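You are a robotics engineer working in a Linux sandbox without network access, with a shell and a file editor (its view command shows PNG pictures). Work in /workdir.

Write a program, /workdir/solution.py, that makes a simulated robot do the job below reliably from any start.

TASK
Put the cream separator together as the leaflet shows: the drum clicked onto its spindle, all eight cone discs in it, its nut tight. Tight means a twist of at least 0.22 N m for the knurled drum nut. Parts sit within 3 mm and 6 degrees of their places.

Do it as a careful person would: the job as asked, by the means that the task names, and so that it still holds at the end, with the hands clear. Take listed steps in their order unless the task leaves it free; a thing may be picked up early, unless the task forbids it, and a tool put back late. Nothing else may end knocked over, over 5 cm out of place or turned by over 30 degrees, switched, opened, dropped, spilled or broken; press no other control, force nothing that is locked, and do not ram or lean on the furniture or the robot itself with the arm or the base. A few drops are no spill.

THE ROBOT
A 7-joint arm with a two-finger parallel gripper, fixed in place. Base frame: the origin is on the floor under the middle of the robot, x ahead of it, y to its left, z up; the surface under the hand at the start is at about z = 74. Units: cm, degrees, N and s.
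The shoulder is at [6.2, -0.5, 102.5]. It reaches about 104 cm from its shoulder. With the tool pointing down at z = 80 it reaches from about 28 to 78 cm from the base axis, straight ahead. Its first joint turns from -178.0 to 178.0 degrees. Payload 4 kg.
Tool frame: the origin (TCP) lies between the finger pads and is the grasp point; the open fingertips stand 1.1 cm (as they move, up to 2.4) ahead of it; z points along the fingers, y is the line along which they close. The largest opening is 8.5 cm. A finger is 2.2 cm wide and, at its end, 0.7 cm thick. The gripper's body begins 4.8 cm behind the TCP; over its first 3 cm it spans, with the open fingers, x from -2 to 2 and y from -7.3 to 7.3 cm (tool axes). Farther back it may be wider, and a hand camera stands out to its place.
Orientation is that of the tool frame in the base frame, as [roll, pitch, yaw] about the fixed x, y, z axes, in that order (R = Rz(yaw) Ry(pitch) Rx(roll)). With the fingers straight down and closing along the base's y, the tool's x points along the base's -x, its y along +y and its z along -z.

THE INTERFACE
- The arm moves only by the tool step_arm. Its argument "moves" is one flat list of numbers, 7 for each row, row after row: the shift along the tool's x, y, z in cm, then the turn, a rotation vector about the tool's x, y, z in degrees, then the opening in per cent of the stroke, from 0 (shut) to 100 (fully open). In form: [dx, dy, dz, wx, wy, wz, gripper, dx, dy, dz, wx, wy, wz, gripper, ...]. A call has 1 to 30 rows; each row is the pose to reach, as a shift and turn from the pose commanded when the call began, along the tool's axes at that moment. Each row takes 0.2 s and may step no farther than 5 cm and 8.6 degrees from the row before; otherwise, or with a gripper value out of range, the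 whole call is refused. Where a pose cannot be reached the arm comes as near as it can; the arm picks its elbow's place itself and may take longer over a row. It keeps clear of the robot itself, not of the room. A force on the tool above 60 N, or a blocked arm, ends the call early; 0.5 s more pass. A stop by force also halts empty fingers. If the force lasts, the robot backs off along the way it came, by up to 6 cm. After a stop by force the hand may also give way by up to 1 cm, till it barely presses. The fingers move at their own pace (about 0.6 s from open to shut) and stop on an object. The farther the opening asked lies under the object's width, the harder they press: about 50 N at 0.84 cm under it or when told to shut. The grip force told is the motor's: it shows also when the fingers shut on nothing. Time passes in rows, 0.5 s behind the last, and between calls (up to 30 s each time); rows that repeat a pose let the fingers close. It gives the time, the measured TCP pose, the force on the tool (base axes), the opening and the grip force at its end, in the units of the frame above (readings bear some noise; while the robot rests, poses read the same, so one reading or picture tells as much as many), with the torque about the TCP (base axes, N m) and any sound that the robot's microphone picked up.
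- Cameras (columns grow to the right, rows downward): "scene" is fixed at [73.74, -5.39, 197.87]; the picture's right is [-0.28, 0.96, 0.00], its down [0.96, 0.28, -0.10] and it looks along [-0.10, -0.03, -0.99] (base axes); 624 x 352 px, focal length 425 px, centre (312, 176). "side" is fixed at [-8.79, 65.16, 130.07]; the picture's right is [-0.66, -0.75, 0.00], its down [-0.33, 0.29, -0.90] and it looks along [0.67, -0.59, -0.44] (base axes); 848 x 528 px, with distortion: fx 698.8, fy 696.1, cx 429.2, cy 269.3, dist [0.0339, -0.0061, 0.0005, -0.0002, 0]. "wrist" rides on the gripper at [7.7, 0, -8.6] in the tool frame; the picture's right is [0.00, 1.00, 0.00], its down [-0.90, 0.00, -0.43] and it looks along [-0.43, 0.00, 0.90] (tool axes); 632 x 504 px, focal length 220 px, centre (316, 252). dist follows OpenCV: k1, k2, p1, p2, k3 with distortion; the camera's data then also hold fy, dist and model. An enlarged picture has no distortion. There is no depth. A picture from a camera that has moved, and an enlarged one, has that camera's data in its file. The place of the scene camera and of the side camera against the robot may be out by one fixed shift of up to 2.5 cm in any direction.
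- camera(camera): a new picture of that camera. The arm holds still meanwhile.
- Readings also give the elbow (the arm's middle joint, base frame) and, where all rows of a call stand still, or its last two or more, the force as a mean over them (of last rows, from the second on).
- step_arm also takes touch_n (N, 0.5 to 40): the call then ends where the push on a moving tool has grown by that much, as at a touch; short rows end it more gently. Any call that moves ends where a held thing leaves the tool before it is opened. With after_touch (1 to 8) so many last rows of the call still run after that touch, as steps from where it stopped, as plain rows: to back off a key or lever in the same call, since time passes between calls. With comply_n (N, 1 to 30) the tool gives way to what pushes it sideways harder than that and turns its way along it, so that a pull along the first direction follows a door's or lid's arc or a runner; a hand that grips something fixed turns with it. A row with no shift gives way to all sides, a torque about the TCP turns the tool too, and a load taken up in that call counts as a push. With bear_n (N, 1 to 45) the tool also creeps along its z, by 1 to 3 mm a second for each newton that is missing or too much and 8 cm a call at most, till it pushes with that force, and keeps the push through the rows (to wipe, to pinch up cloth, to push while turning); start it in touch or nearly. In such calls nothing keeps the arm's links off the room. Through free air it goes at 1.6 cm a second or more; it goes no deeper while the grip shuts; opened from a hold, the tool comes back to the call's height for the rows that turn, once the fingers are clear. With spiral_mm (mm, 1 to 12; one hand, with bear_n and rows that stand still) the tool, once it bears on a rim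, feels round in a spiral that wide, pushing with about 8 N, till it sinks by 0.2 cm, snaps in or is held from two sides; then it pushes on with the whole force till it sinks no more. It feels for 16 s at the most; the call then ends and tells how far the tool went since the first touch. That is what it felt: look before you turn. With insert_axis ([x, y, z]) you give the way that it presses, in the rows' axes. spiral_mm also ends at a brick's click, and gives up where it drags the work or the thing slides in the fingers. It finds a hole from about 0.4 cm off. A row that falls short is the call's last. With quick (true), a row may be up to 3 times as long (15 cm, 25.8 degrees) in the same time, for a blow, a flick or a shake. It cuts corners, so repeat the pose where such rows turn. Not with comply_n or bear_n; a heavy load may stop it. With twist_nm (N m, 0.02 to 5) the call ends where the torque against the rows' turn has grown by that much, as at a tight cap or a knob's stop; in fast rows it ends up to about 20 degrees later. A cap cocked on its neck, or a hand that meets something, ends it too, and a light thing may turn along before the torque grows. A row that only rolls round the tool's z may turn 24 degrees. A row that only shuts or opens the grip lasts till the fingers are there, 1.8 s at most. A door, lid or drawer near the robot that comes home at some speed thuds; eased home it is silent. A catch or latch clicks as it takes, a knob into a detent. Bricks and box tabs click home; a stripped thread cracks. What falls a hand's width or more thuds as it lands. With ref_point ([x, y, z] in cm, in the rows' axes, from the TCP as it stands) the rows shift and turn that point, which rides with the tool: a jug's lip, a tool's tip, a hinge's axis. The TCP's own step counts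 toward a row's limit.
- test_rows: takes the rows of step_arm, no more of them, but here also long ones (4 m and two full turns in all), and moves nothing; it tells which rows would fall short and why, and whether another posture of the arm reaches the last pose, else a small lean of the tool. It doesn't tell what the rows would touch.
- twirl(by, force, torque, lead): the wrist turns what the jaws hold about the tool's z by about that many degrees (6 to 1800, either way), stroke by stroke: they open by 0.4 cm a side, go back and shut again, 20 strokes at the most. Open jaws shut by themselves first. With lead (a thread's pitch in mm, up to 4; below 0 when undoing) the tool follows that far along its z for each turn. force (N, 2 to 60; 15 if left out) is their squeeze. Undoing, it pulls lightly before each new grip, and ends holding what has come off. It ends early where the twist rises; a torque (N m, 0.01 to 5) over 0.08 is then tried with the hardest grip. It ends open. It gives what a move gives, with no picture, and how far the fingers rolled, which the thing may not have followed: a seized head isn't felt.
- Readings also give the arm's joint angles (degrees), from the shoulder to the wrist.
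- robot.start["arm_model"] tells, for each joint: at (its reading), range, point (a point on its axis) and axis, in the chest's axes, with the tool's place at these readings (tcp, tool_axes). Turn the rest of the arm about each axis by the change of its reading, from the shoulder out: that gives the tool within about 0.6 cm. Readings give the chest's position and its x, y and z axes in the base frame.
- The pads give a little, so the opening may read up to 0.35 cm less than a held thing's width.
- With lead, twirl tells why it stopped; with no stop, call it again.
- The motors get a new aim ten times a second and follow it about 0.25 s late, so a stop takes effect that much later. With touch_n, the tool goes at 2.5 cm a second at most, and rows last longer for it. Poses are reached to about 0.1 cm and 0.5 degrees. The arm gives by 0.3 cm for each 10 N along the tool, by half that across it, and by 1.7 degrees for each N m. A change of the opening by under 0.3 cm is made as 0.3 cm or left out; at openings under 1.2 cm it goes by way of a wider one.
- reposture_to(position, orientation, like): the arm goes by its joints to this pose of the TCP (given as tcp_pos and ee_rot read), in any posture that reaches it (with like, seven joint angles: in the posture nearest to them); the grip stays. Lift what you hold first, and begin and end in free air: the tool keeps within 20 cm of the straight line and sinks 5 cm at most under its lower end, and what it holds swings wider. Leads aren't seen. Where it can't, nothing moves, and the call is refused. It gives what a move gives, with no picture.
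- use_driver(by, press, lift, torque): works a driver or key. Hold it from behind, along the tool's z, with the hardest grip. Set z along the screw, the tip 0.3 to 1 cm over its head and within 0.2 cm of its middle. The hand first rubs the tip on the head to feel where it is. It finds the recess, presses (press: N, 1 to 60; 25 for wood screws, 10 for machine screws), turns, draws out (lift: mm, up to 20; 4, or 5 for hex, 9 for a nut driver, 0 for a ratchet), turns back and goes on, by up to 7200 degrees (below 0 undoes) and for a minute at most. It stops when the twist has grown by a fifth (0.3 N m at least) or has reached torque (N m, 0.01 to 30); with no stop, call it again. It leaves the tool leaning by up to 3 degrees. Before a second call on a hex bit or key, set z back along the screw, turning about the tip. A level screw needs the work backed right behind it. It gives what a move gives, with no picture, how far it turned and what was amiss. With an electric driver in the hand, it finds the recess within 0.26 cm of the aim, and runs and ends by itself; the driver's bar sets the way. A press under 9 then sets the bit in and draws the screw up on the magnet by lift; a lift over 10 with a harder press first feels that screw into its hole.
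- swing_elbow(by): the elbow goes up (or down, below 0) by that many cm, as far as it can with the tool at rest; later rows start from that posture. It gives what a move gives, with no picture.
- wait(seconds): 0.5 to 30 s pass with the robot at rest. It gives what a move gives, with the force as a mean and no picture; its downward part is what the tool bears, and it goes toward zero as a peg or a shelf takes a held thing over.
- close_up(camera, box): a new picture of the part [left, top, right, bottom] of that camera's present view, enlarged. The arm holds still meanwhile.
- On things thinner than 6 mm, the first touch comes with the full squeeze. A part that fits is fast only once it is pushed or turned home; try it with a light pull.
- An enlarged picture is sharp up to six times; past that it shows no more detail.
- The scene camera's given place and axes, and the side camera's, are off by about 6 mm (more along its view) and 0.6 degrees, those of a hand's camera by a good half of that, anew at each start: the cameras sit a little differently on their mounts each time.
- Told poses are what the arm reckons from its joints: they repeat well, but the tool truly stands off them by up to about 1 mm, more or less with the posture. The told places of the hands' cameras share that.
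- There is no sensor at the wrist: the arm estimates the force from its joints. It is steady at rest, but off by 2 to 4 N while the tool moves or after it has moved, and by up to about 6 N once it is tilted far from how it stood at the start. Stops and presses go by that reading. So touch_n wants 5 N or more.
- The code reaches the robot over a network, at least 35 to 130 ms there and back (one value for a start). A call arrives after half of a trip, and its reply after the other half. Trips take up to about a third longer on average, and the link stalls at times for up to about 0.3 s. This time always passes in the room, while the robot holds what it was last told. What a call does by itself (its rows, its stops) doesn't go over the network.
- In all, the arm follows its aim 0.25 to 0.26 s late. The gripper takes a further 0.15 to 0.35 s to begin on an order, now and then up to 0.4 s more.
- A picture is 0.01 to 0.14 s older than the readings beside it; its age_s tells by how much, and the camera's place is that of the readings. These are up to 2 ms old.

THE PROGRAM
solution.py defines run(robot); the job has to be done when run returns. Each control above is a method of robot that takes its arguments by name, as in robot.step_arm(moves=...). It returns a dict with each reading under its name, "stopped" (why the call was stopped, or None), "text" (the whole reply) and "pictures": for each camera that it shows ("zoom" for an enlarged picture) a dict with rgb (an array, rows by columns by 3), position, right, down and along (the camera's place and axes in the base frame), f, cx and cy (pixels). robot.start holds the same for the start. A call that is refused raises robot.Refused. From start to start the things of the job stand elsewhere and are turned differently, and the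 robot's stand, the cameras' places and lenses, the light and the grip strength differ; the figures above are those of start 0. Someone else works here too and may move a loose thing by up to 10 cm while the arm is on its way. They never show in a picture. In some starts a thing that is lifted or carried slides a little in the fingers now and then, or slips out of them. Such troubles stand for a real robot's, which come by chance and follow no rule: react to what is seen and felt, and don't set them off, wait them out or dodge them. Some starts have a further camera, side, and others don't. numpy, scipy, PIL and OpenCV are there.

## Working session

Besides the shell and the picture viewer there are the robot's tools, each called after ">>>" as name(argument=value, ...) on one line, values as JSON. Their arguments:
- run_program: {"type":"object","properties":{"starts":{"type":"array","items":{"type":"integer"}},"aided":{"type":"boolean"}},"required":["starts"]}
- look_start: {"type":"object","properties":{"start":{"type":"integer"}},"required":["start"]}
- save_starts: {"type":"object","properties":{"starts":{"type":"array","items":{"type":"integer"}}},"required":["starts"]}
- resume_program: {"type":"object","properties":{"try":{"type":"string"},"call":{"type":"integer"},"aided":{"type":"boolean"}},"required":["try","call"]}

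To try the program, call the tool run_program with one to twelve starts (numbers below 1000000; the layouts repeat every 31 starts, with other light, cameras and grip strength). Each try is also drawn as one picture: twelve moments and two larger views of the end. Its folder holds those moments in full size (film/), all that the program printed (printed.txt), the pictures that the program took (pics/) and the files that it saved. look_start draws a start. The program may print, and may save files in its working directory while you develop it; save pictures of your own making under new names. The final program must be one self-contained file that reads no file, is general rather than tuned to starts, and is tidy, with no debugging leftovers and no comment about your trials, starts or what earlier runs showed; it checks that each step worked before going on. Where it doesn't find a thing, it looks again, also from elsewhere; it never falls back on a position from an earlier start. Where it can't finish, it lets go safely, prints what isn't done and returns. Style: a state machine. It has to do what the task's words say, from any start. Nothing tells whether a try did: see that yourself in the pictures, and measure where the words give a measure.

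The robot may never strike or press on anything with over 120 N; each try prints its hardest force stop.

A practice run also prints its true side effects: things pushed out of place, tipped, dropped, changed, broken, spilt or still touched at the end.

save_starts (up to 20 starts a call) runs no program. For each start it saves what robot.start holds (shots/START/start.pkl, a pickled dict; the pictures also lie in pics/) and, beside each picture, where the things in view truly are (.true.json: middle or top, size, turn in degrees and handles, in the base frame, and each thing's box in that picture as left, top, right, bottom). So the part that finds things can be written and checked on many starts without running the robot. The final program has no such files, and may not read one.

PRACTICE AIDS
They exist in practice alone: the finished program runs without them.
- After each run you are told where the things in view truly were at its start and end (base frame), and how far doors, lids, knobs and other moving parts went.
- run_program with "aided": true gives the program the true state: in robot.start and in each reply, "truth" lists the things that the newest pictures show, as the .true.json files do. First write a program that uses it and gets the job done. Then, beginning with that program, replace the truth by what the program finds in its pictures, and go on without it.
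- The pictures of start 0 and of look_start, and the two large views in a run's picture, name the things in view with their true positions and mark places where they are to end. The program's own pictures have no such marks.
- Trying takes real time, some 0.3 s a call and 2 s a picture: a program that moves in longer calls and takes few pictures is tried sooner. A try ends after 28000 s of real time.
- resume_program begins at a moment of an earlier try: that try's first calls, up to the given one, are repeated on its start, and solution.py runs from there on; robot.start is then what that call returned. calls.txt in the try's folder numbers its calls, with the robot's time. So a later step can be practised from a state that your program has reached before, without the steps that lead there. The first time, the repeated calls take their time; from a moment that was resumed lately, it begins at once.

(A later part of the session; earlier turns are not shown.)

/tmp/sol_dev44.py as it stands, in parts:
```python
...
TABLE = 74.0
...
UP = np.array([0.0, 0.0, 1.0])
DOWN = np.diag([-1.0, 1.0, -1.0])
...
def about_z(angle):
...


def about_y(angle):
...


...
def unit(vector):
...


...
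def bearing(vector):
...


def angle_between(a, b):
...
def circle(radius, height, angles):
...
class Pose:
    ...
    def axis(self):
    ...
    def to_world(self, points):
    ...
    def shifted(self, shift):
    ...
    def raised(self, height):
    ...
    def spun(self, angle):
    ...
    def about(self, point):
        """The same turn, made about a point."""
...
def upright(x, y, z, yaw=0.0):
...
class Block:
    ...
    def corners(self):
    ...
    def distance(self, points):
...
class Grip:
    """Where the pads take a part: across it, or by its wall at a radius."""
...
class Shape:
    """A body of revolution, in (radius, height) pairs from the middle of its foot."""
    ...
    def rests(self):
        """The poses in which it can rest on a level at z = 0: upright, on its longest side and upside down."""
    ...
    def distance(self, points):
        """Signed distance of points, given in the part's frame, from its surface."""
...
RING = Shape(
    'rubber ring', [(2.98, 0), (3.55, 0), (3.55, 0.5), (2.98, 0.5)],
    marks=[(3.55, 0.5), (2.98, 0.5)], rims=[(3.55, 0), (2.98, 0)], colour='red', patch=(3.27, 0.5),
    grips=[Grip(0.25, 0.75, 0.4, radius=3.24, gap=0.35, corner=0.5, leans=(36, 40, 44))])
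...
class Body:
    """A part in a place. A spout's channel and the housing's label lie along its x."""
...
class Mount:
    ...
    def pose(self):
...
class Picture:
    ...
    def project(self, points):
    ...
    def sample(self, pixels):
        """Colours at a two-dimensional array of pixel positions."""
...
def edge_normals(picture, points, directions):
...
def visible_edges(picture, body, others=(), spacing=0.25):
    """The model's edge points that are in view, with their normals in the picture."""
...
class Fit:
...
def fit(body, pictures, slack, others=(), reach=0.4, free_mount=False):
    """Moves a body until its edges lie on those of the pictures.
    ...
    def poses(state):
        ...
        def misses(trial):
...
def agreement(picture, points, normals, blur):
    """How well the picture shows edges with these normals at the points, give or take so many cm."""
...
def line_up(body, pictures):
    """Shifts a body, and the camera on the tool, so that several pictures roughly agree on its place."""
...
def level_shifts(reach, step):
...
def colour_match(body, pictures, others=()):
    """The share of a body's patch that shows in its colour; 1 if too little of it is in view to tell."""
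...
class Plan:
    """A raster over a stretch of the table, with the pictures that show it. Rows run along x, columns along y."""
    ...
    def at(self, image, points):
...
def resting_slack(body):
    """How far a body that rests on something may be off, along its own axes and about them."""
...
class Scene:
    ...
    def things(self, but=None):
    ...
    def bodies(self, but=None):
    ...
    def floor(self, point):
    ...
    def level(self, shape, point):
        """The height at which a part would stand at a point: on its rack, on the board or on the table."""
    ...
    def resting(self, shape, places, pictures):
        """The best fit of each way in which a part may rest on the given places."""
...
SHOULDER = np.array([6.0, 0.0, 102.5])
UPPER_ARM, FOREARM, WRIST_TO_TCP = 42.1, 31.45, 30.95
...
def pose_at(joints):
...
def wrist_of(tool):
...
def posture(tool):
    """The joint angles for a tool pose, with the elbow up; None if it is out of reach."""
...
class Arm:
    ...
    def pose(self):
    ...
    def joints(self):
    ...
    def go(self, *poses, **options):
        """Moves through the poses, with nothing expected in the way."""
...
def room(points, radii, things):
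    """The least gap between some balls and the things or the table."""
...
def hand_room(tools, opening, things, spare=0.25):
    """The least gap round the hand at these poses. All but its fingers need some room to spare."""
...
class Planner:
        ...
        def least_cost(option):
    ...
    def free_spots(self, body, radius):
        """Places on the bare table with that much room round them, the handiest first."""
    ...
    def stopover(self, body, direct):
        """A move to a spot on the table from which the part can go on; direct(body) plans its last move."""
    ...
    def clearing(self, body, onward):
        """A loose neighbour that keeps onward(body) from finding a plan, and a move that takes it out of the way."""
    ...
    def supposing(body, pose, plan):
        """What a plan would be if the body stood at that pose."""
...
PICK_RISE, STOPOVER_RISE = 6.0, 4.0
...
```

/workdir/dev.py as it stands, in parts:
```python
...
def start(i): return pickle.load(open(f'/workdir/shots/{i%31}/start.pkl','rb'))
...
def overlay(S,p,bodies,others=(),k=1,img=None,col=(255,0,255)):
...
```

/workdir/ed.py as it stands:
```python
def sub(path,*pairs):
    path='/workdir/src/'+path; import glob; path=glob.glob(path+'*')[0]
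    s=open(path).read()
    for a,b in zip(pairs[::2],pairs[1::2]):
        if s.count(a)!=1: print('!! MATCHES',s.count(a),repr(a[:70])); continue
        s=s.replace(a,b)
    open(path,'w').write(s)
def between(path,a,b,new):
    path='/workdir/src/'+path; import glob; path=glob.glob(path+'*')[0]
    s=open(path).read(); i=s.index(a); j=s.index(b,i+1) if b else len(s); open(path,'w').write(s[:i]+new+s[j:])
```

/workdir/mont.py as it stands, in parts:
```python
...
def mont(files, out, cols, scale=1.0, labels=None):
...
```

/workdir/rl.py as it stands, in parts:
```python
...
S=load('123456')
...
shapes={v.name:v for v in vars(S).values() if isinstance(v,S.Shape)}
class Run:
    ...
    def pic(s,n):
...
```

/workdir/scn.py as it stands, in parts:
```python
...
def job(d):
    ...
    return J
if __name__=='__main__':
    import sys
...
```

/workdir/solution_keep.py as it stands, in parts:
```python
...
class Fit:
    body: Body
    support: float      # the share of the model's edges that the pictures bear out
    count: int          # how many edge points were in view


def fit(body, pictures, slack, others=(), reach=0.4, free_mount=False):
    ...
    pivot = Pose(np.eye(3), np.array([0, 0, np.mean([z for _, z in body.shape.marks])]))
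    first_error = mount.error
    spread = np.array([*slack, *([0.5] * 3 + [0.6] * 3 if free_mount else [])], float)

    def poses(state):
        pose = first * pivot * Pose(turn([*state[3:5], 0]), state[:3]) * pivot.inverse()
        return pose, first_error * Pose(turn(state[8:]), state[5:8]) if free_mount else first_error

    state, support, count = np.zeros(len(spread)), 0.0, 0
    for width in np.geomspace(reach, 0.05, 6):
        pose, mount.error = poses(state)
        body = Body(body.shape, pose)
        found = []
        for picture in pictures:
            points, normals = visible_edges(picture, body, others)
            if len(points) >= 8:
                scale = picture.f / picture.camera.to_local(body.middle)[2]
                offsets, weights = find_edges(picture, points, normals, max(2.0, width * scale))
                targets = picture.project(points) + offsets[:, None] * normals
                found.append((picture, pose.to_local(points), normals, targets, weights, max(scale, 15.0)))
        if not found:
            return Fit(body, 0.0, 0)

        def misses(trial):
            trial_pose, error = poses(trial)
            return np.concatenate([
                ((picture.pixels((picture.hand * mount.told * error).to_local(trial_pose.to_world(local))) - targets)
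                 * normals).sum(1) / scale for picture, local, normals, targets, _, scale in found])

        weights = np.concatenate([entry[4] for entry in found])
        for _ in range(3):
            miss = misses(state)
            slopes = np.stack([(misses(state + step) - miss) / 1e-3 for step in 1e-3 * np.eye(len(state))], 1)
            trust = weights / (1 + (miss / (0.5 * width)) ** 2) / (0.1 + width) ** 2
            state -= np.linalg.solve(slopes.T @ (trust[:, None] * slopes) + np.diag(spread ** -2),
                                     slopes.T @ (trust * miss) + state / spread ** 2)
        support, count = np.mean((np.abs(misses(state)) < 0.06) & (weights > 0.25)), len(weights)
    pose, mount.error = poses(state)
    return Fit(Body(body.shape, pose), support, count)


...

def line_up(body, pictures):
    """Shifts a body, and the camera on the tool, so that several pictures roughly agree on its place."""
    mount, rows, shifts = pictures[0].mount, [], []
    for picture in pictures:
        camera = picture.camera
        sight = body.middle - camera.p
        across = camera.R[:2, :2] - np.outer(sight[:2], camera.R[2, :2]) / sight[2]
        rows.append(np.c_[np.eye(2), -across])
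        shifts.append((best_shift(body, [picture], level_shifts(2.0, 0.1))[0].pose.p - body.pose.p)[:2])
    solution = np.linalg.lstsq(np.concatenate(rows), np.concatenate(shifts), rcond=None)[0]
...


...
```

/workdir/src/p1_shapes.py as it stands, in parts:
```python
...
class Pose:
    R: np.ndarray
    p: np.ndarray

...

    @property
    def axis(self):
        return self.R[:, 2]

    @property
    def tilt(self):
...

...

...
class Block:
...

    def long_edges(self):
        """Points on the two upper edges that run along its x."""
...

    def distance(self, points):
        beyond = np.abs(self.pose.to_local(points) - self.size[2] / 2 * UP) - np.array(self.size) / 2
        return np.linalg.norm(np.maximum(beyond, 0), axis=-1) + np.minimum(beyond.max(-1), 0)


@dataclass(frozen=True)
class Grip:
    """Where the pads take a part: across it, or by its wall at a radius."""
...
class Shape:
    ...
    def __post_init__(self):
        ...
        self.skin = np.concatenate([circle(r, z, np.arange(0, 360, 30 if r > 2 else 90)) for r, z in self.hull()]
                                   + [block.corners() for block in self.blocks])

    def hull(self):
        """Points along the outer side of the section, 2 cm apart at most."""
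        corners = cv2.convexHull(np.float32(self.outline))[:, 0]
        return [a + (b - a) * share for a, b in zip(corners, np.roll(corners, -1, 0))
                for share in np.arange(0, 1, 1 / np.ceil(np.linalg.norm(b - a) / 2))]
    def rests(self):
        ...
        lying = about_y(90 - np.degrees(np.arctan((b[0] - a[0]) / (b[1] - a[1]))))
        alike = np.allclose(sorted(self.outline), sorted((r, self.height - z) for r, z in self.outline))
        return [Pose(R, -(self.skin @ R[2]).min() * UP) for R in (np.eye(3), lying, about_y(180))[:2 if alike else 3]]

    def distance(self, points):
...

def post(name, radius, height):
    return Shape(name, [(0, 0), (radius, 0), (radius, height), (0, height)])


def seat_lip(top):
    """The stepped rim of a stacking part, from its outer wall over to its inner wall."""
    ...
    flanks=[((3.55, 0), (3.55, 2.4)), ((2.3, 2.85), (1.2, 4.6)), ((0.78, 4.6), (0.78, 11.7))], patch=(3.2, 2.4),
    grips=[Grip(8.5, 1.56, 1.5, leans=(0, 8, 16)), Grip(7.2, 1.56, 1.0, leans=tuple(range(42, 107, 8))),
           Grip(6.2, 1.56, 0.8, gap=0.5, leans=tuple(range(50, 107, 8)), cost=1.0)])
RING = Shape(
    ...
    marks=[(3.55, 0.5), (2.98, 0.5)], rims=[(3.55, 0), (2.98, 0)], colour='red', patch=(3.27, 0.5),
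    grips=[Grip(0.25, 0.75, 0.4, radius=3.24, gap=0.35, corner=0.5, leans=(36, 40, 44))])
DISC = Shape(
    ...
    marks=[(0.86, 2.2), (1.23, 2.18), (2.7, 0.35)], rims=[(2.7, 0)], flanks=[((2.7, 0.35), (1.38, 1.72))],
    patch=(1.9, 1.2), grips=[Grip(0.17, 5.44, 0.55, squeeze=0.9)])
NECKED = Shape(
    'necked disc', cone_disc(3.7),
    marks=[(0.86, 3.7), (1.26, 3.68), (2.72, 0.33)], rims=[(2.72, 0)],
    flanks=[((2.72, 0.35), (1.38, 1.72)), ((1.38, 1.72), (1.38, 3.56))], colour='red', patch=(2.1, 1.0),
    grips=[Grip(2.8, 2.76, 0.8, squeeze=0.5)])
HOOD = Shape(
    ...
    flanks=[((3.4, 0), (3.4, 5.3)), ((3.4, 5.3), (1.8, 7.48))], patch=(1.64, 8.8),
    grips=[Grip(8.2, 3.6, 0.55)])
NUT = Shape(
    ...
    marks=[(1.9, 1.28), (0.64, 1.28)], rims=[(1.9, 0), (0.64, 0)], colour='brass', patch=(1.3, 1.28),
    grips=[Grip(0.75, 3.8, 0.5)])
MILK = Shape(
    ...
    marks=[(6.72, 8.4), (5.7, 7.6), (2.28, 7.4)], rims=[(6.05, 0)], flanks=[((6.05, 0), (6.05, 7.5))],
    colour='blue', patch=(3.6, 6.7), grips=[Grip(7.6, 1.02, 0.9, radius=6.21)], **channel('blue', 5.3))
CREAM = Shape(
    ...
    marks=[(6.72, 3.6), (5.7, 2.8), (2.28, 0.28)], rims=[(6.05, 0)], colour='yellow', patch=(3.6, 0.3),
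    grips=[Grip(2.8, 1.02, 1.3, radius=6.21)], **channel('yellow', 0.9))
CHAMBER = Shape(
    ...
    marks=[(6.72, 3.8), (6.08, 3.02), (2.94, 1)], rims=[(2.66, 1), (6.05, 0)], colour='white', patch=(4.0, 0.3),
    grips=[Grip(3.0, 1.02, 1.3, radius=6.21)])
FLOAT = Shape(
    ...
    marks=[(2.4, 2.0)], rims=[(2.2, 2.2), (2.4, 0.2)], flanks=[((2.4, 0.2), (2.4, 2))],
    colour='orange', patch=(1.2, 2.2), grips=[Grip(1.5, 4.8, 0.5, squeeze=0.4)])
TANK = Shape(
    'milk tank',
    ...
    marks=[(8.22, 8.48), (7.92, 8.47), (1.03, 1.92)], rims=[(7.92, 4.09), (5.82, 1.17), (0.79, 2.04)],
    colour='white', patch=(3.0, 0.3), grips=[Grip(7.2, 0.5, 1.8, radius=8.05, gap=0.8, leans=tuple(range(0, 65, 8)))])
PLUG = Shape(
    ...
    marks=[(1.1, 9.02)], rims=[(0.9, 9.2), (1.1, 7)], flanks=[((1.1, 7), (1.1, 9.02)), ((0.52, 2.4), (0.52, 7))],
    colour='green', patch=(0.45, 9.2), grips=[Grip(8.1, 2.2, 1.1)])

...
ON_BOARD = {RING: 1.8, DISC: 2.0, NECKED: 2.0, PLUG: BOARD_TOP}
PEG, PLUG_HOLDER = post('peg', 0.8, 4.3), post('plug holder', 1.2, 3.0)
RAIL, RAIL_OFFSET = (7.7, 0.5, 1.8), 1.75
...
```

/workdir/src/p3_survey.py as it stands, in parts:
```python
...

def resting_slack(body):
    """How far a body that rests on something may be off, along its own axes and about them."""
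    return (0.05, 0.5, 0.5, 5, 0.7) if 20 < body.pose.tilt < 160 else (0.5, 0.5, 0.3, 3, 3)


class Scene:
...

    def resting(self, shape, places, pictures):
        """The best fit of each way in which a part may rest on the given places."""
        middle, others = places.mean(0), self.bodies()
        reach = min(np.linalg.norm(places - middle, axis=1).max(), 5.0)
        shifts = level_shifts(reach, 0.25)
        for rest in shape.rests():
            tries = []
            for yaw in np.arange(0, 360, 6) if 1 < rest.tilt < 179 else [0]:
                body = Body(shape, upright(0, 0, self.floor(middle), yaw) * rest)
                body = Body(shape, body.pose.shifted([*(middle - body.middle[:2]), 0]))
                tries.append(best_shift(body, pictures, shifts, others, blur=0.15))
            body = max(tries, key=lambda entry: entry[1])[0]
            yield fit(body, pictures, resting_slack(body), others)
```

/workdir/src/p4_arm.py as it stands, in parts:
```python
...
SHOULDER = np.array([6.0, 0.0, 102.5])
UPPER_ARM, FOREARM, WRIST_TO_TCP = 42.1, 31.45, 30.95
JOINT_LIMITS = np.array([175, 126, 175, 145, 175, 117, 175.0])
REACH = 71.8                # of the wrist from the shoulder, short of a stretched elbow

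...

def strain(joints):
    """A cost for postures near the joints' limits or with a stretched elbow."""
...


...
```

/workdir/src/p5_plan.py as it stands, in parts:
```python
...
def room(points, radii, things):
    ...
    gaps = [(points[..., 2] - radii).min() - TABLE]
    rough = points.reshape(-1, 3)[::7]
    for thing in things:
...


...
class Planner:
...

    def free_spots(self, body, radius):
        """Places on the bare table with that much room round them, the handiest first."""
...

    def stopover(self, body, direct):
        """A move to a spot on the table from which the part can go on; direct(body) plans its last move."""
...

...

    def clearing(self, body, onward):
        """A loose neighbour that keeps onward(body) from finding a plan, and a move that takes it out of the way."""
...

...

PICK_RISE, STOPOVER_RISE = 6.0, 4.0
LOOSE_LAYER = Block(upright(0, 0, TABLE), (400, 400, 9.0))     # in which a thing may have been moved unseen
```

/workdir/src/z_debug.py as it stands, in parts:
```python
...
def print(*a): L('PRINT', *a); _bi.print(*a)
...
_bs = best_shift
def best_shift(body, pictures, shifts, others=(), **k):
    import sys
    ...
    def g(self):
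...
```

View /workdir/v/a.png

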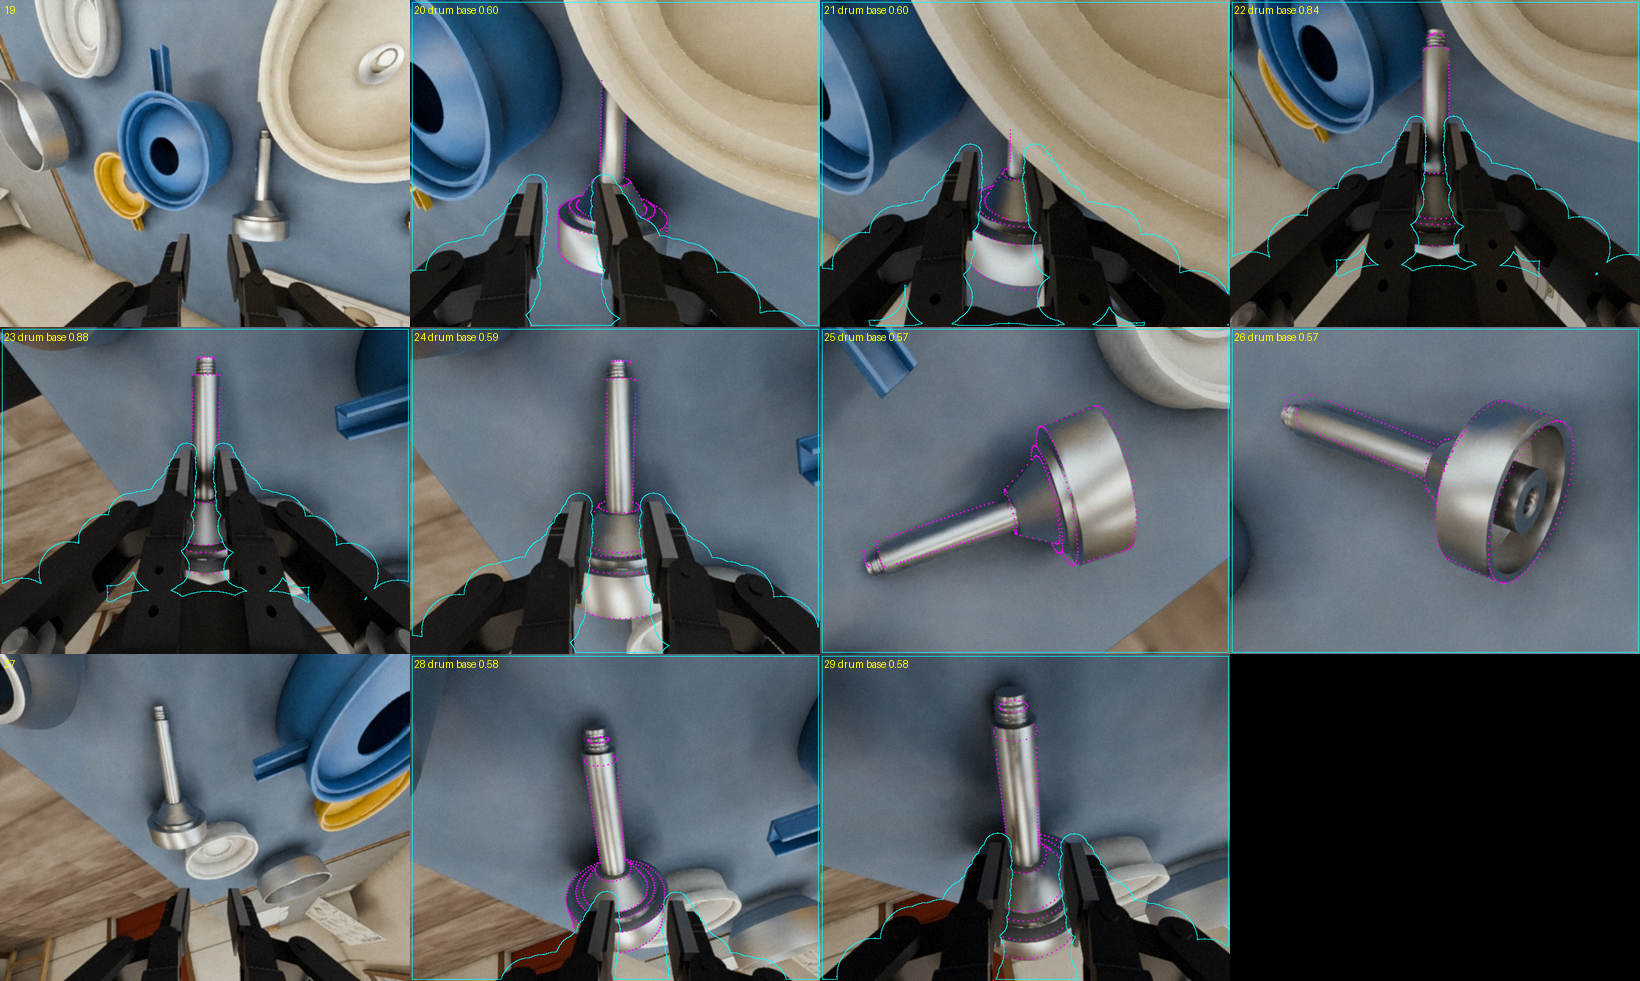

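```bash
cd /workdir && cp -r src src_v19 && python - <<'EOF'
from ed import *
# ---- shapes
sub('p1',"""    def long_edges(self):""","""    @property
    def top(self):
        return self.corners()[:, 2].max()

    def long_edges(self):""",
"""                                   + [block.corners() for block in self.blocks])
""","""                                   + [block.corners() for block in self.blocks])
        self.reversible = np.allclose(sorted(self.outline), sorted((r, self.height - z) for r, z in self.outline))
        self.foot = max(r for r, z in self.outline if z == 0)
        rows, cols = np.nonzero(cells)
        self.toppling = np.degrees(np.arctan2(self.foot, np.average(rows, weights=cols) * self.CELL - self.BORDER))
""",
"""        alike = np.allclose(sorted(self.outline), sorted((r, self.height - z) for r, z in self.outline))
        return [Pose(R, -(self.skin @ R[2]).min() * UP) for R in (np.eye(3), lying, about_y(180))[:2 if alike else 3]]
""","""        return [Pose(R, -(self.skin @ R[2]).min() * UP) for R in (np.eye(3), lying, about_y(180))[:3 - self.reversible]]

    def attitudes(self):
        \"\"\"Turns that point its axis in all directions, most finely in those in which it lies on a level.\"\"\"
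        rings = [(tilt, 15.0) for tilt in range(0, 91 if self.reversible else 181, 15)] + [(self.rests()[1].tilt, 6.0)]
        return [about_z(yaw) @ about_y(tilt) for tilt, step in rings
                for yaw in np.linspace(0, 360, int(360 * np.sin(np.radians(tilt)) / step) + 1, endpoint=False)]
""")
# ---- vision
sub('p2',"""    count: int          # how many edge points were in view
""","""    count: int          # how many edge points were in view
    quality: float      # how sharply and how closely they do so, less where there are few
""",
"state, support, count = np.zeros(len(spread)), 0.0, 0","state = np.zeros(len(spread))",
"return Fit(body, 0.0, 0)","return Fit(body, 0.0, 0, 0.0)",
"""        support, count = np.mean((np.abs(misses(state)) < 0.06) & (weights > 0.25)), len(weights)
    pose, mount.error = poses(state)
    return Fit(Body(body.shape, pose), support, count)
""","""    miss = np.abs(misses(state))
    pose, mount.error = poses(state)
    return Fit(Body(body.shape, pose), np.mean((miss < 0.06) & (weights > 0.25)), len(miss),
               np.sum(weights * np.exp(-(miss / 0.05) ** 2)) / (len(miss) + 10))
""")
between('p2',"def best_shift(","def line_up(",'''def shift_scores(body, pictures, shifts, others, blur):
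    """How well a body's edges show (0 to 1) at each of the shifts."""
    total, count = np.zeros(len(shifts)), 0
    for picture in pictures:
        points, normals = visible_edges(picture, body, others, spacing=0.5)
        if len(points) >= 8:
            total += agreement(picture, points + shifts[:, None], normals, blur).sum(1)
            count += len(points)
    return total / max(count, 1)


def best_shift(body, pictures, shifts, others=(), blur=0.12):
    """A body at the shift at which its edges show best, and its score."""
    scores = shift_scores(body, pictures, shifts, others, blur)
    return Body(body.shape, body.pose.shifted(shifts[np.argmax(scores)])), scores.max()


def likeliest(trials, pictures, others, blur, count):
    """The best few guesses from pairs of a body and the shifts at which it is tried."""
    guesses = []
    for body, shifts in trials:
        scores = shift_scores(body, pictures, shifts, others, blur)
        for _ in range(3):
            best = np.argmax(scores)
            guesses.append((scores[best], Body(body.shape, body.pose.shifted(shifts[best]))))
            scores[np.linalg.norm(shifts - shifts[best], axis=1) < 3 * blur] = -1
    chosen = []
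    for _, guess in sorted(guesses, key=lambda entry: -entry[0]):
        if len(chosen) < count and sum(np.linalg.norm(guess.middle - other.middle) < 3 * blur for other in chosen) < 2:
            chosen.append(guess)
    return chosen


def best_fits(guesses, pictures, slack, others=(), reach=0.3):
    """The fits that start from the guesses, the best first."""
    fits = sorted((fit(guess, pictures, slack, others, reach) for guess in guesses), key=lambda found: -found.quality)
    fits[:2] = [max(found, fit(found.body, pictures, slack, others, 0.2), key=lambda entry: entry.quality) for found in fits[:2]]
    return sorted(fits, key=lambda found: -found.quality)


''')
# ---- scene
sub('p3',"""def resting_slack(body):
    \"\"\"How far a body that rests on something may be off, along its own axes and about them.\"\"\"
    return (0.05, 0.5, 0.5, 5, 0.7) if 20 < body.pose.tilt < 160 else (0.5, 0.5, 0.3, 3, 3)
""","""def resting_slack(body):
    \"\"\"How far a body that rests on something may be off, along its own axes and about them.\"\"\"
    lying = abs(body.pose.tilt - body.shape.rests()[1].tilt) < 2 and abs(body.pose.R[2, 1]) < 0.1
    return (0.1, 0.5, 0.5, 5, 0.7) if lying else (0.5, 0.5, 0.3, 3, 3)
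""")
between('p3',"    def resting(self, shape, places, pictures):",None,'''    def resting(self, shape, places, pictures):
        """The best fit of each way in which a part may rest on the given places."""
        middle, others = places.mean(0), self.bodies()
        reach = min(np.linalg.norm(places - middle, axis=1).max(), 5.0)
        shifts = level_shifts(reach, 0.25)
        for rest in shape.rests():
            tries = []
            for yaw in np.arange(0, 360, 6) if 1 < rest.tilt < 179 else [0]:
                body = Body(shape, upright(0, 0, self.floor(middle), yaw) * rest)
                body = Body(shape, body.pose.shifted([*(middle - body.middle[:2]), 0]))
                tries.append(best_shift(body, pictures, shifts, others, blur=0.15))
            body = max(tries, key=lambda entry: entry[1])[0]
            yield fit(body, pictures, resting_slack(body), others)

    def heights(self, plan, things):
        """How high the things or the table reach in each cell of a plan."""
        heights = np.full(plan.xy.shape[:2], TABLE)
        for thing in things:
            for z in np.arange(TABLE + 0.2, thing.top + 0.1, 0.3):
                points = np.dstack([plan.xy, np.full(heights.shape, z)])
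                if thing.distance(points[::8, ::8]).min() < 1.3:
                    heights[(thing.distance(points) < 0.05) & (heights < z)] = z
        return heights

    def find_near(self, shape, point, reach, pictures, but=None):
        """The best fit of a part that lies, in any way and on anything, within reach of a point; or None."""
        size, others = reach + shape.radius + shape.height / 2, self.bodies(but)
        plan = Plan(pictures, point[:2] - size, point[:2] + size)
        surfaces = self.heights(plan, [self.board]), self.heights(plan, self.things(but))
        blur = 0.06 + 0.045 * max(shape.radius, shape.height / 2)
        places, trials = level_shifts(reach, 1.4 * blur), []
        for R in shape.attitudes():
            skin = (shape.skin - shape.height / 2 * UP) @ R.T
            low, high = ((plan.at(surface, point + places[:, None] + 0.9 * skin) - skin[:, 2]).max(1) for surface in surfaces)
            middles = np.r_[np.c_[places[:, :2], low], np.c_[places[:, :2], high][high > low + 0.4]] + point * [1, 1, 0]
            trials.append((Body(shape, Pose(R, point - shape.height / 2 * R[:, 2])), middles - point))
        guesses = [guess for guess in likeliest(trials, pictures, (), blur, 24) if not self.is_known(guess, but)]
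        for found in best_fits(guesses[:14], pictures, (0.6, 0.6, 0.6, 10, 10), others, reach=2.5 * blur):
            if found.count > 60 and not self.is_known(found.body, but) and colour_match(found.body, pictures, others) > 0.3:
                return found
        return None

    def is_known(self, body, but):
        return any(other.shape is body.shape and np.linalg.norm(other.middle - body.middle) < 0.45 for other in self.bodies(but))

    def grounded(self, body):
        """A body's pose, raised out of the table or the board where it seems to sink into them."""
        skin = body.pose.to_world(body.shape.skin)
        return body.pose.raised(max(0.0, self.floor(body.middle) - skin[:, 2].min()) * (abs(body.pose.axis[2]) > 0.997))
''')
EOF
cat > t12.py <<'EOF'
"""t12.py RUN scenefile pics... shape x y z reach : search replay"""
from scn import *
import sys
run,scn_,pics,sh,x,y,z,reach=sys.argv[1:9]
R=Run(run); J=job(run+'/scene_c%s*'%scn_); ps=[R.pic(int(n)) for n in pics.split(',')]; sh=getattr(S,sh); pt=np.array([x,y,z],float)
but=min((b for b in J.scene.loose if b.shape is sh),key=lambda b:np.linalg.norm(b.middle-pt),default=None)
if but and np.linalg.norm(but.middle-pt)>float(reach)+1: but=None
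_b=S.best_fits
def bf(*a,**k):
    r=_b(*a,**k); print([(f.body.middle.round(1).tolist(),round(f.body.pose.tilt),round(float(f.support),2),round(float(f.quality),2)) for f in r[:6]]); return r
S.best_fits=bf
t=time.time(); f=J.scene.find_near(sh,pt,float(reach),ps,but); print(f.body.middle,f.body.pose.tilt,f.support,f.quality,f.count,'%.0fs'%(time.time()-t))
mont([overlay(S,p,[f.body],J.scene.bodies(but)) for p in ps],'v/a.png',len(ps),.8)
EOF
ls runs/019_start15/scene* runs/019_start20/scene* | sed 's#runs/019_##' | tr '\n' ' '; python t12.py 019_start20 405 126,127 DISC 63 32 76 7;  python t12.py 019_start15 355 108,109 DISC 62.5 18.9 76 7
```

```text
start15/scene_c022.pkl start15/scene_c026.pkl start15/scene_c048.pkl start15/scene_c070.pkl start15/scene_c096.pkl start15/scene_c117.pkl start15/scene_c141.pkl start15/scene_c162.pkl start15/scene_c184.pkl start15/scene_c205.pkl start15/scene_c226.pkl start15/scene_c247.pkl start15/scene_c268.pkl start15/scene_c295.pkl start15/scene_c299.pkl start15/scene_c315.pkl start15/scene_c319.pkl start15/scene_c331.pkl start15/scene_c337.pkl start15/scene_c351.pkl start15/scene_c355.pkl start20/scene_c023.pkl start20/scene_c040.pkl start20/scene_c044.pkl start20/scene_c072.pkl start20/scene_c095.pkl start20/scene_c099.pkl start20/scene_c121.pkl start20/scene_c147.pkl start20/scene_c171.pkl start20/scene_c195.pkl start20/scene_c217.pkl start20/scene_c239.pkl start20/scene_c260.pkl start20/scene_c281.pkl start20/scene_c303.pkl start20/scene_c326.pkl start20/scene_c354.pkl start20/scene_c368.pkl start20/scene_c372.pkl start20/scene_c383.pkl start20/scene_c387.pkl start20/scene_c401.pkl start20/scene_c405.pkl [([65.5, 34.2, 76.0], 180, 0.89, 0.56), ([65.5, 34.2, 76.0], 180, 0.88, 0.56), ([65.5, 34.2, 76.0], 169, 0.78, 0.4), ([65.7, 34.1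, 76.8], 29, 0.67, 0.37), ([65.4, 34.6, 77.0], 29, 0.61, 0.33), ([65.4, 34.9, 77.8], 30, 0.58, 0.32)]
[65.54 34.24 75.97] 179.68805598656976 0.8857142857142857 0.5614741153980476 210 13s
[([60.5, 17.8, 75.2], 180, 0.9, 0.64), ([60.5, 17.8, 75.2], 180, 0.89, 0.64), ([60.4, 17.8, 75.2], 179, 0.89, 0.62), ([60.5, 18.0, 75.6], 177, 0.74, 0.43), ([60.4, 18.1, 75.6], 168, 0.67, 0.4), ([60.2, 17.6, 75.3], 159, 0.68, 0.38)]
[60.45 17.77 75.18] 179.53864999888773 0.8995215311004785 0.6424509912975316 209 14s
```

View /workdir/v/a.png

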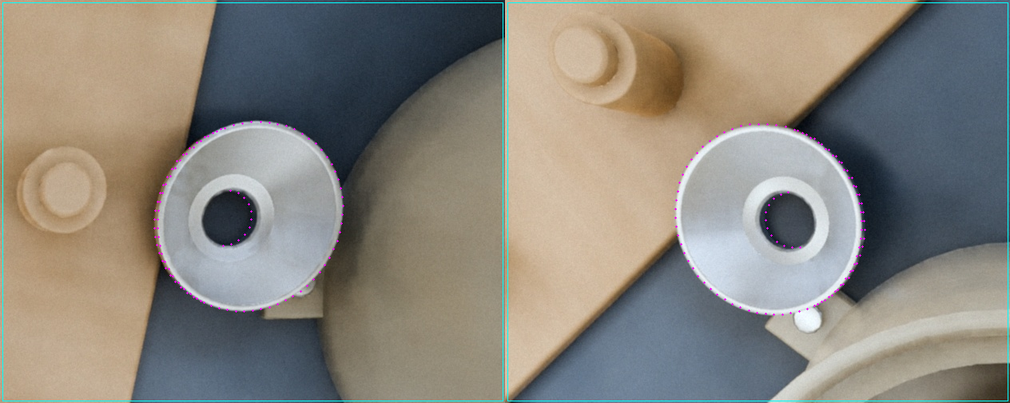

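```bash
cd /workdir && cat > t13.py <<'EOF'
from rl import *
# radius/height scan of circles on a fitted body
def scan(items,r0,z0,dr=.25,dz=.4):
    best=[]
    for r in np.arange(r0-dr,r0+dr,.02):
        for z in np.arange(z0-dz,z0+dz,.05):
            tot=0
            for b,p in items:
                a=np.arange(0,360,10); pts=b.pose.to_world(S.circle(r,z,a)); d=S.circle(1,0,a+90)@b.pose.R.T
                n=S.edge_normals(p,pts,d); px=p.project(pts)
                tot+=np.median(np.linalg.norm(p.sample((px+n)[None])-p.sample((px-n)[None]),axis=2))
            best.append((round(tot/len(items),1),round(r,2),round(z,2)))
    return [tuple(map(float,b)) for b in sorted(best)[::-1][:3]]
if __name__=='__main__':
    items=[]
    for run,ns in (('019_start15',(87,88)),('019_start15',(95,96)),('019_start15',(108,109)),('019_start20',(126,127))):
        R=Run(run); ps=[R.pic(n) for n in ns]; b=R.fit(ns[0])[0]
        b.pose=S.Pose(S.about_y(180),np.array([*b.pose.p[:2],(76.27 if '15' in run else 77.03)])); items+=[(b,p) for p in ps]
    for r,z,dr in ((2.72,0,.1),(2.5,0,.1),(1.3,1.55,.2),(.86,1.55,.15)): print(r,z,scan(items,r,z,dr))
    R=Run('019_start15'); J=None
    from scn import job
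    J=job('019_start15/scene_c355*'); peg=min((f for f in J.scene.fixtures if getattr(f,'shape',None) is not None and f.shape.name=='peg'),key=lambda f:np.linalg.norm(f.pose.p[:2]-[61,23]))
    it=[(peg,R.pic(n)) for n in (108,109)]
    print(scan(it,.75,4.3,.2),scan(it,1.15,3.55,.2))
EOF
cp scn.py /tmp/scn.py; sed -i "s/^shapes=.*/shapes={v.name:v for v in vars(S).values() if isinstance(v,S.Shape)}/" rl.py; python t13.py
```

```text
2.72 0 [(89.0, 2.7, -0.0), (84.19999694824219, 2.7, -0.05), (80.5999984741211, 2.7, 0.05)]
2.5 0 [(41.400001525878906, 2.58, -0.3), (39.400001525878906, 2.58, -0.25), (39.20000076293945, 2.56, -0.3)]
1.3 1.55 [(29.100000381469727, 1.34, 1.6), (28.700000762939453, 1.34, 1.55), (26.799999237060547, 1.34, 1.5)]
0.86 1.55 [(87.19999694824219, 0.87, 1.75), (84.4000015258789, 0.87, 1.7), (83.80000305175781, 0.87, 1.8)]
[(8.899999618530273, 0.73, 4.2), (8.600000381469727, 0.73, 4.15), (8.5, 0.77, 4.1)] [(9.300000190734863, 1.23, 3.7), (8.5, 1.23, 3.8), (8.5, 1.23, 3.75)]
```

```bash
cd /workdir && python - <<'EOF'
from ed import *
sub('p1',"PEG, PLUG_HOLDER = post('peg', 0.8, 4.3), post('plug holder', 1.2, 3.0)",
"""PEG = Shape('peg', [(0, 0), (1.23, 0), (1.23, 3.65), (0.78, 3.65), (0.78, 4.3), (0, 4.3)])
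PLUG_HOLDER = Shape('plug holder', [(0, 0), (1.2, 0), (1.2, 3), (0, 3)])""",
"""def post(name, radius, height):
    return Shape(name, [(0, 0), (radius, 0), (radius, height), (0, height)])


""","""def leans(least, most):
    return tuple(range(least, most + 1, 8))


""",
"""grips=[Grip(8.5, 1.56, 1.5, leans=(0, 8, 16)), Grip(7.2, 1.56, 1.0, leans=tuple(range(42, 107, 8))),
           Grip(6.2, 1.56, 0.8, gap=0.5, leans=tuple(range(50, 107, 8)), cost=1.0)])""",
"""grips=[Grip(8.5, 1.56, 1.5, leans=leans(0, 16)), Grip(7.2, 1.56, 1.0, leans=leans(26, 106)),
           Grip(6.2, 1.56, 0.8, gap=0.5, leans=leans(50, 106), cost=1)])""",
"grips=[Grip(0.25, 0.75, 0.4, radius=3.24, gap=0.35, corner=0.5, leans=(36, 40, 44))])",
"""grips=[Grip(0.25, 0.75, 0.4, radius=3.24, gap=0.35, corner=0.5, leans=(36, 40, 44)),
           Grip(0.32, 0.7, 0.2, radius=3.26, gap=0.35, leans=leans(0, 24), cost=2)])""",
"patch=(1.9, 1.2), grips=[Grip(0.17, 5.44, 0.55, squeeze=0.9)])",
"""patch=(1.9, 1.2),
    grips=[Grip(0.17, 5.44, 0.55, squeeze=0.9), Grip(1.9, 2.76, 0.2, squeeze=0.7, leans=leans(0, 16), cost=2),
           Grip(0.17, 5.44, 0.5, squeeze=0.9, leans=leans(52, 180), cost=1)])""",
"grips=[Grip(2.8, 2.76, 0.8, squeeze=0.5)])",
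"""grips=[Grip(2.8, 2.76, 0.8, squeeze=0.5), Grip(3.0, 2.76, 0.4, squeeze=0.5, leans=leans(48, 112), cost=1),
           Grip(0.17, 5.44, 0.5, squeeze=0.9, leans=leans(52, 180), cost=2)])""",
"grips=[Grip(8.2, 3.6, 0.55)])","grips=[Grip(8.2, 3.6, 0.55), Grip(4.0, 6.8, 0.9, leans=leans(36, 180), cost=1)])",
"grips=[Grip(0.75, 3.8, 0.5)])","grips=[Grip(0.75, 3.8, 0.5), Grip(0.64, 3.8, 0.4, leans=leans(26, 90), cost=1)])",
"grips=[Grip(1.5, 4.8, 0.5, squeeze=0.4)])","\n    grips=[Grip(1.5, 4.8, 0.5, squeeze=0.4), Grip(1.3, 4.8, 0.4, squeeze=0.4, leans=leans(26, 90), cost=1)])",
"colour='orange', patch=(1.2, 2.2), \n","colour='orange', patch=(1.2, 2.2),\n",
"leans=tuple(range(0, 65, 8)))])","leans=leans(0, 64))])",
"grips=[Grip(8.1, 2.2, 1.1)])","grips=[Grip(8.1, 2.2, 1.1), Grip(8.0, 2.2, 0.25, leans=leans(28, 84), cost=2)])",
"grips=[Grip(7.6, 1.02, 0.9, radius=6.21)]","grips=[Grip(7.6, 1.02, 0.9, radius=6.21, leans=leans(0, 64))]",
"grips=[Grip(2.8, 1.02, 1.3, radius=6.21)]","grips=[Grip(2.8, 1.02, 1.3, radius=6.21, leans=leans(0, 56))]",
"grips=[Grip(3.0, 1.02, 1.3, radius=6.21)]","grips=[Grip(3.0, 1.02, 1.3, radius=6.21, leans=leans(0, 56))]")
between('p5',"    @property\n    def tool(self):\n        \"\"\"The tool's pose in the part's frame.","    def free_spots(",'''    @property
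    def tool(self):
        """The tool's pose in the part's frame."""
        R = about_z(self.side) @ DOWN @ about_y(self.lean)
        contact = about_z(self.side) @ [0, self.grip.radius, self.grip.height]
        return Pose(R, contact - R @ self.on_pad)

    def suits(self, shape):
        """Whether the shut hand meets the part with its pads alone."""
        aloft = upright(0, 0, 10 * TABLE)
        return hand_room([aloft * self.tool], self.grip.width, [Body(shape, aloft)]) > -0.2

    def tipped(self, shape, pose, angle):
        """An upright pose, tipped about the rim of its foot so that the tool leans less by that angle."""
        side, way = about_z(self.side), np.sign(self.lean)
        return pose * Pose(side @ about_y(-way * angle) @ side.T, np.zeros(3)).about(side @ [-way * shape.foot, 0, 0])


@dataclass
class Station:
    """Where the hand takes a part or lets it go."""
    hold: Hold
    rest: Pose          # how the part rests there
    part: Pose          # how it is held there, which differs if it is let go tipped and falls onto its foot
    rise: float         # how high over it the hand comes and leaves
    drop: float         # how far over its place the part is let go, as the hand gets no lower
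    cost: float

    @property
    def tool(self):
        return self.part * self.hold.tool


def squared(body, yaw=0.0):
    """The pose of a body whose heading does not matter, spun to a yaw or, if it is tilted, so that its y is level."""
    pose = body.pose
    if body.shape.nose:
        return pose
    return pose.spun(yaw - bearing(pose.R[:, 0]) if abs(pose.axis[2]) > 0.997 else bearing(pose.R[2]) + 180)


class Planner:
    """Chooses holds that suit both ends of a move, and ways on which nothing is touched."""

    def __init__(self, scene):
        self.scene = scene

    @staticmethod
    def station(shape, rest, hold, rise, things, drops, tip):
        pose = hold.tipped(shape, rest, tip)
        tool = pose * hold.tool
        if abs(tool.R[2, 1]) > 0.7 or tool.axis[2] > 0.05:
            return None
        postures = [posture(tool), posture(tool.raised(rise))]
        if any(joints is None for joints in postures) or room(forearm(postures[0]), FOREARM_RADIUS, things) < 0:
            return None
        for drop in np.arange(drops[0], drops[1] + 0.1, 0.4):
            if all(hand_room([tool.raised(drop)], opening, things) > 0.1 for opening in (hold.grip.open, hold.grip.width)):
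                break
        else:
            return None
        way = [tool.raised(height) for height in np.linspace(drop, rise, 7)]
        gap = hand_room(way, hold.grip.open, things)
        if gap < 0.1 or hand_room(way, hold.grip.open, [Body(shape, pose.raised(drop))]) < 0.05:
            return None
        cost = max(map(strain, postures)) + (angle_between(-tool.axis, UP) / 25) ** 2 + 0.5 * drop + 0.5 / min(gap, 2.0)
        cost += hold.grip.cost + (tip / 20) ** 2
        cost += min(max(0, -hold.lean) / 12, 5)     # the camera sees best from above
        cost += 8 * tool.R[2, 1] ** 2               # jaws that close level leave the part where it lies
        return Station(hold, rest, pose, rise, drop, cost)

    def stations(self, body, grip, lean, rise, things, drops=(0, 0), tip=0):
        """The stations for a grip and a lean, from all sides that work."""
        pose = squared(body, bearing(self.scene.board.pose.R[:, 0]))
        found = (self.station(body.shape, pose, Hold(grip, side, lean), rise, things, drops, tip) for side in range(0, 360, 15))
        return [station for station in found if station]

    def moves(self, body, goals, rise, drops=(0, 0), max_lean=180, tips=(0,)):
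        """Yields the best pair of stations for each of the goals to which a body can be moved."""
        shape, things, picks = body.shape, self.scene.things(but=body), {}
        grips = [replace(grip, radius=radius) for grip in shape.grips for radius in {grip.radius, -grip.radius}]
        options = [(grip, lean, tip) for grip in grips for size in grip.leans for lean in {size, -size} for tip in tips
                   if tip <= size <= max_lean and Hold(grip, 0, lean).suits(shape)]
        for goal in goals:
            best = np.inf, None
            for least, (grip, lean, tip) in sorted(((least_cost(body.pose, goal, *option), option) for option in options),
                                                   key=lambda entry: entry[0]):
                if least >= best[0] - 0.5:
                    break
                if (grip, lean) not in picks:
                    picks[grip, lean] = self.stations(body, grip, lean, PICK_RISE, things)
                places = picks[grip, lean] and self.stations(
                    Body(shape, goal), grip, lean, rise, things, TIPPED_DROPS if tip else drops, tip)
                for pick, place in itertools.product(picks[grip, lean], places):
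                    if (not shape.nose or pick.hold.side == place.hold.side) and pick.cost + place.cost < best[0]:
                        best = pick.cost + place.cost, (pick, place)
            if best[1]:
                yield best[1]

    def first_move(self, body, goals, onward, **options):
        """The move to the first of the goals from which onward(body) finds a plan, or None."""
        moves = self.moves(body, goals, STOPOVER_RISE, **options)
        return next((move for move in moves if self.supposing(body, move[1].rest, onward)), None)

''')
between('p5',"    def stopover(self, body, direct):","    def clearing(",'''    def stopover(self, body, onward):
        """A move that stands a part on the table, or the ring on its rack, so that onward(body) finds a plan."""
        shape = body.shape
        if shape is RING:
            return self.first_move(body, [upright(*rack) for kind, rack in self.scene.racks if kind is RING], onward)
        yaws = bearing(body.pose.R[:, 0]) + np.array([0, 60, -60, 120, -120, 180] if shape.nose else [0])
        goals = [upright(*spot, TABLE, yaw) for spot in self.free_spots(body, shape.radius + (5.0 if shape.blocks else 2.0))
                 for yaw in yaws]
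        squat = body.pose.tilt > 60 and shape.toppling > 55
        tips = [tip for tip in (0, 20, 35, 50, 60) if tip < shape.toppling - 8] if squat else [0]
        return self.first_move(body, goals, onward, tips=tips)

    def turnabout(self, body, onward):
        """A move that takes a part that is not upright into the open, so that onward(body) finds a plan."""
        shape, goals = body.shape, []
        rests = [rest for rest in shape.rests()[1:] if rest.tilt > 179 or shape.height > shape.radius]
        for rest, spot in itertools.product(rests, self.free_spots(body, max(shape.height / 2, shape.radius) + 2)[:3]):
            for yaw in (90, -90, 0, 45, -45) if rest.tilt < 179 or shape.nose else (0,):
                goal = upright(0, 0, TABLE, bearing(spot - SHOULDER[:2]) + yaw) * rest
                goals.append(goal.shifted([*(spot - Body(shape, goal).middle[:2]), 0]))
        return self.first_move(body, goals, onward, drops=(0, 1.2))

''')
sub('p5',"""@dataclass(frozen=True)
class Hold:""","""def least_cost(start, goal, grip, lean, tip):
    \"\"\"What a move costs at the least, for the tool's tilt at its two ends.\"\"\"
    tilts = np.array([start.tilt, goal.tilt + tip]) - abs(lean)
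    return np.sum((tilts / 25) ** 2) + 2 * grip.cost + (tip / 20) ** 2 if np.abs(tilts).max() < 80 else np.inf


@dataclass(frozen=True)
class Hold:""",
"PICK_RISE, STOPOVER_RISE = 6.0, 4.0\n","PICK_RISE, STOPOVER_RISE = 6.0, 4.0\nTIPPED_DROPS = (0.0, 2.4)\n",
"rough = points.reshape(-1, 3)[::7]","rough = points.reshape(-1, 3)[::min(7, points.size // 30 + 1)]")
sub('p4',"""def strain(joints):""","""def forearm(joints):
    \"\"\"Points along the forearm.\"\"\"
    elbow = SHOULDER + UPPER_ARM * (about_z(joints[0]) @ about_y(joints[1]))[:, 2]
    return np.linspace(elbow, SHOULDER + wrist_of(pose_at(joints)), 7)


def strain(joints):""",
"UPPER_ARM, FOREARM, WRIST_TO_TCP = 42.1, 31.45, 30.95\n","UPPER_ARM, FOREARM, WRIST_TO_TCP = 42.1, 31.45, 30.95\nFOREARM_RADIUS = 7.0        # with room for an elbow that swings aside\n")
EOF
python - <<'EOF'
from scn import *
for n,sh in shapes.items():
    if sh.grips:
        print(n,'topple %.0f lying %.0f'%(sh.toppling,sh.rests()[1].tilt),[[l for l in g.leans if not(S.Hold(g,0,l).suits(sh) and S.Hold(g,0,-l).suits(sh))] for g in sh.grips],[[l for l in g.leans if S.Hold(g,0,l).suits(sh)!=S.Hold(g,0,-l).suits(sh)] for g in sh.grips])
EOF
```

```text
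drum base topple 48 lying 106 [[8, 16], [], []] [[], [], []]
rubber ring topple 86 lying 90 [[], []] [[], []]
cone disc topple 72 lying 128 [[], [], []] [[], [], []]
necked disc topple 63 lying 113 [[], [], []] [[], [], []]
drum hood topple 39 lying 103 [[], [164, 172]] [[], []]
drum nut topple 71 lying 90 [[], []] [[], []]
milk spout topple 52 lying 116 [[56, 64]] [[]]
cream spout topple 77 lying 39 [[48, 56]] [[]]
float chamber topple 77 lying 77 [[48, 56]] [[]]
float topple 63 lying 90 [[], []] [[], []]
milk tank topple 59 lying 42 [[32, 40, 48, 56, 64]] [[]]
plug topple 4 lying 85 [[], []] [[], []]
```

```bash
cd /workdir && python - <<'EOF'
from ed import *
between('p1',"        self.reversible = ","    def distance(self, points):\n        \"\"\"Signed",'''        rows, cols = np.nonzero(cells)
        self.weight_height = np.average(rows, weights=cols) * self.CELL - self.BORDER
        self.foot = max(r for r, z in self.outline if z == 0)
        self.toppling = np.degrees(np.arctan2(self.foot, self.weight_height))
        self.reversible = np.allclose(sorted(self.outline), sorted((r, self.height - z) for r, z in self.outline))
        self.lying = self.tilt_on_its_side()

    @staticmethod
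    def hull_sides(points):
        corners = cv2.convexHull(np.float32(points))[:, 0]
        return zip(corners, np.roll(corners, -1, 0))

    def hull(self):
        """Points round the section, 2 cm apart at most."""
        return [a + (b - a) * share for a, b in self.hull_sides(self.outline)
                for share in np.arange(0, 1, 1 / np.ceil(np.linalg.norm(b - a) / 2))]

    def tilt_on_its_side(self):
        """The tilt at which it lies firmly on its side, or None."""
        for a, b in self.hull_sides(self.outline + [(0, 0), (0, self.height)]):
            if min(a[0], b[0]) > 0 and 0.3 < ([0, self.weight_height] - a) @ unit(b - a) < np.linalg.norm(b - a) - 0.3:
                return 90 - np.degrees(np.arctan((b[0] - a[0]) / (b[1] - a[1])))
        return None

    def rests(self):
        """The poses in which it can rest on a level at z = 0: upright, on its side and upside down."""
        tilts = [0] + [self.lying] * (self.lying is not None) + [180] * (not self.reversible)
        turns = [about_y(tilt) @ about_z(180) for tilt in tilts]
        return [Pose(R, -(self.skin @ R[2]).min() * UP) for R in turns]

    def attitudes(self):
        """Turns that point its axis in all directions, most finely in those in which it lies on a level."""
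        rings = [(tilt, 15) for tilt in range(0, 91 if self.reversible else 181, 15)] + [(self.lying or 0, 6)]
        return [about_z(yaw) @ about_y(tilt) for tilt, step in rings
                for yaw in np.linspace(0, 360, int(360 * np.sin(np.radians(tilt)) / step) + 1, endpoint=False)]

''')
sub('p3',"lying = abs(body.pose.tilt - body.shape.rests()[1].tilt) < 2 and abs(body.pose.R[2, 1]) < 0.1","lying = body.shape.lying and abs(body.pose.tilt - body.shape.lying) < 2 and abs(body.pose.R[2, 1]) < 0.1")
sub('p5',"""        shape, goals = body.shape, []
        rests = [rest for rest in shape.rests()[1:] if rest.tilt > 179 or shape.height > shape.radius]
        for rest, spot in itertools.product(rests, self.free_spots(body, max(shape.height / 2, shape.radius) + 2)[:3]):
""","""        shape, goals = body.shape, []
        spots = self.free_spots(body, max(shape.height / 2, shape.radius) + 2)[:3]
        for rest, spot in itertools.product(shape.rests()[1:], spots):
""",
"self.grip.width, [Body(shape, aloft)]) > -0.2","self.grip.width, [Body(shape, aloft)], spare=0) > -0.35")
EOF
python - <<'EOF'
from scn import *
for n,sh in shapes.items():
    if sh.grips:
        al=S.upright(0,0,700)
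        print(n,'topple %.0f'%sh.toppling,sh.lying,[[(l,round(float(S.hand_room([al*S.Hold(g,0,l).tool],g.width,[S.Body(sh,al)],spare=0)),2)) for l in g.leans if S.hand_room([al*S.Hold(g,0,l).tool],g.width,[S.Body(sh,al)],spare=0)<-.15] for g in sh.grips])
EOF
```

```text
drum base topple 48 106.41724 [[], [], []]
rubber ring topple 86 None [[], []]
cone disc topple 72 None [[], [], []]
necked disc topple 63 112.657875 [[], [], []]
drum hood topple 39 114.56717 [[], []]
drum nut topple 71 90.0 [[], []]
milk spout topple 52 84.895134 [[(56, -0.32), (64, -0.59)]]
cream spout topple 77 None [[(56, -0.28)]]
float chamber topple 77 None [[(56, -0.28)]]
float topple 63 90.0 [[], []]
milk tank topple 59 61.520172 [[(40, -0.19), (48, -0.27), (56, -0.71), (64, -0.67)]]
plug topple 4 85.12481 [[], []]
```

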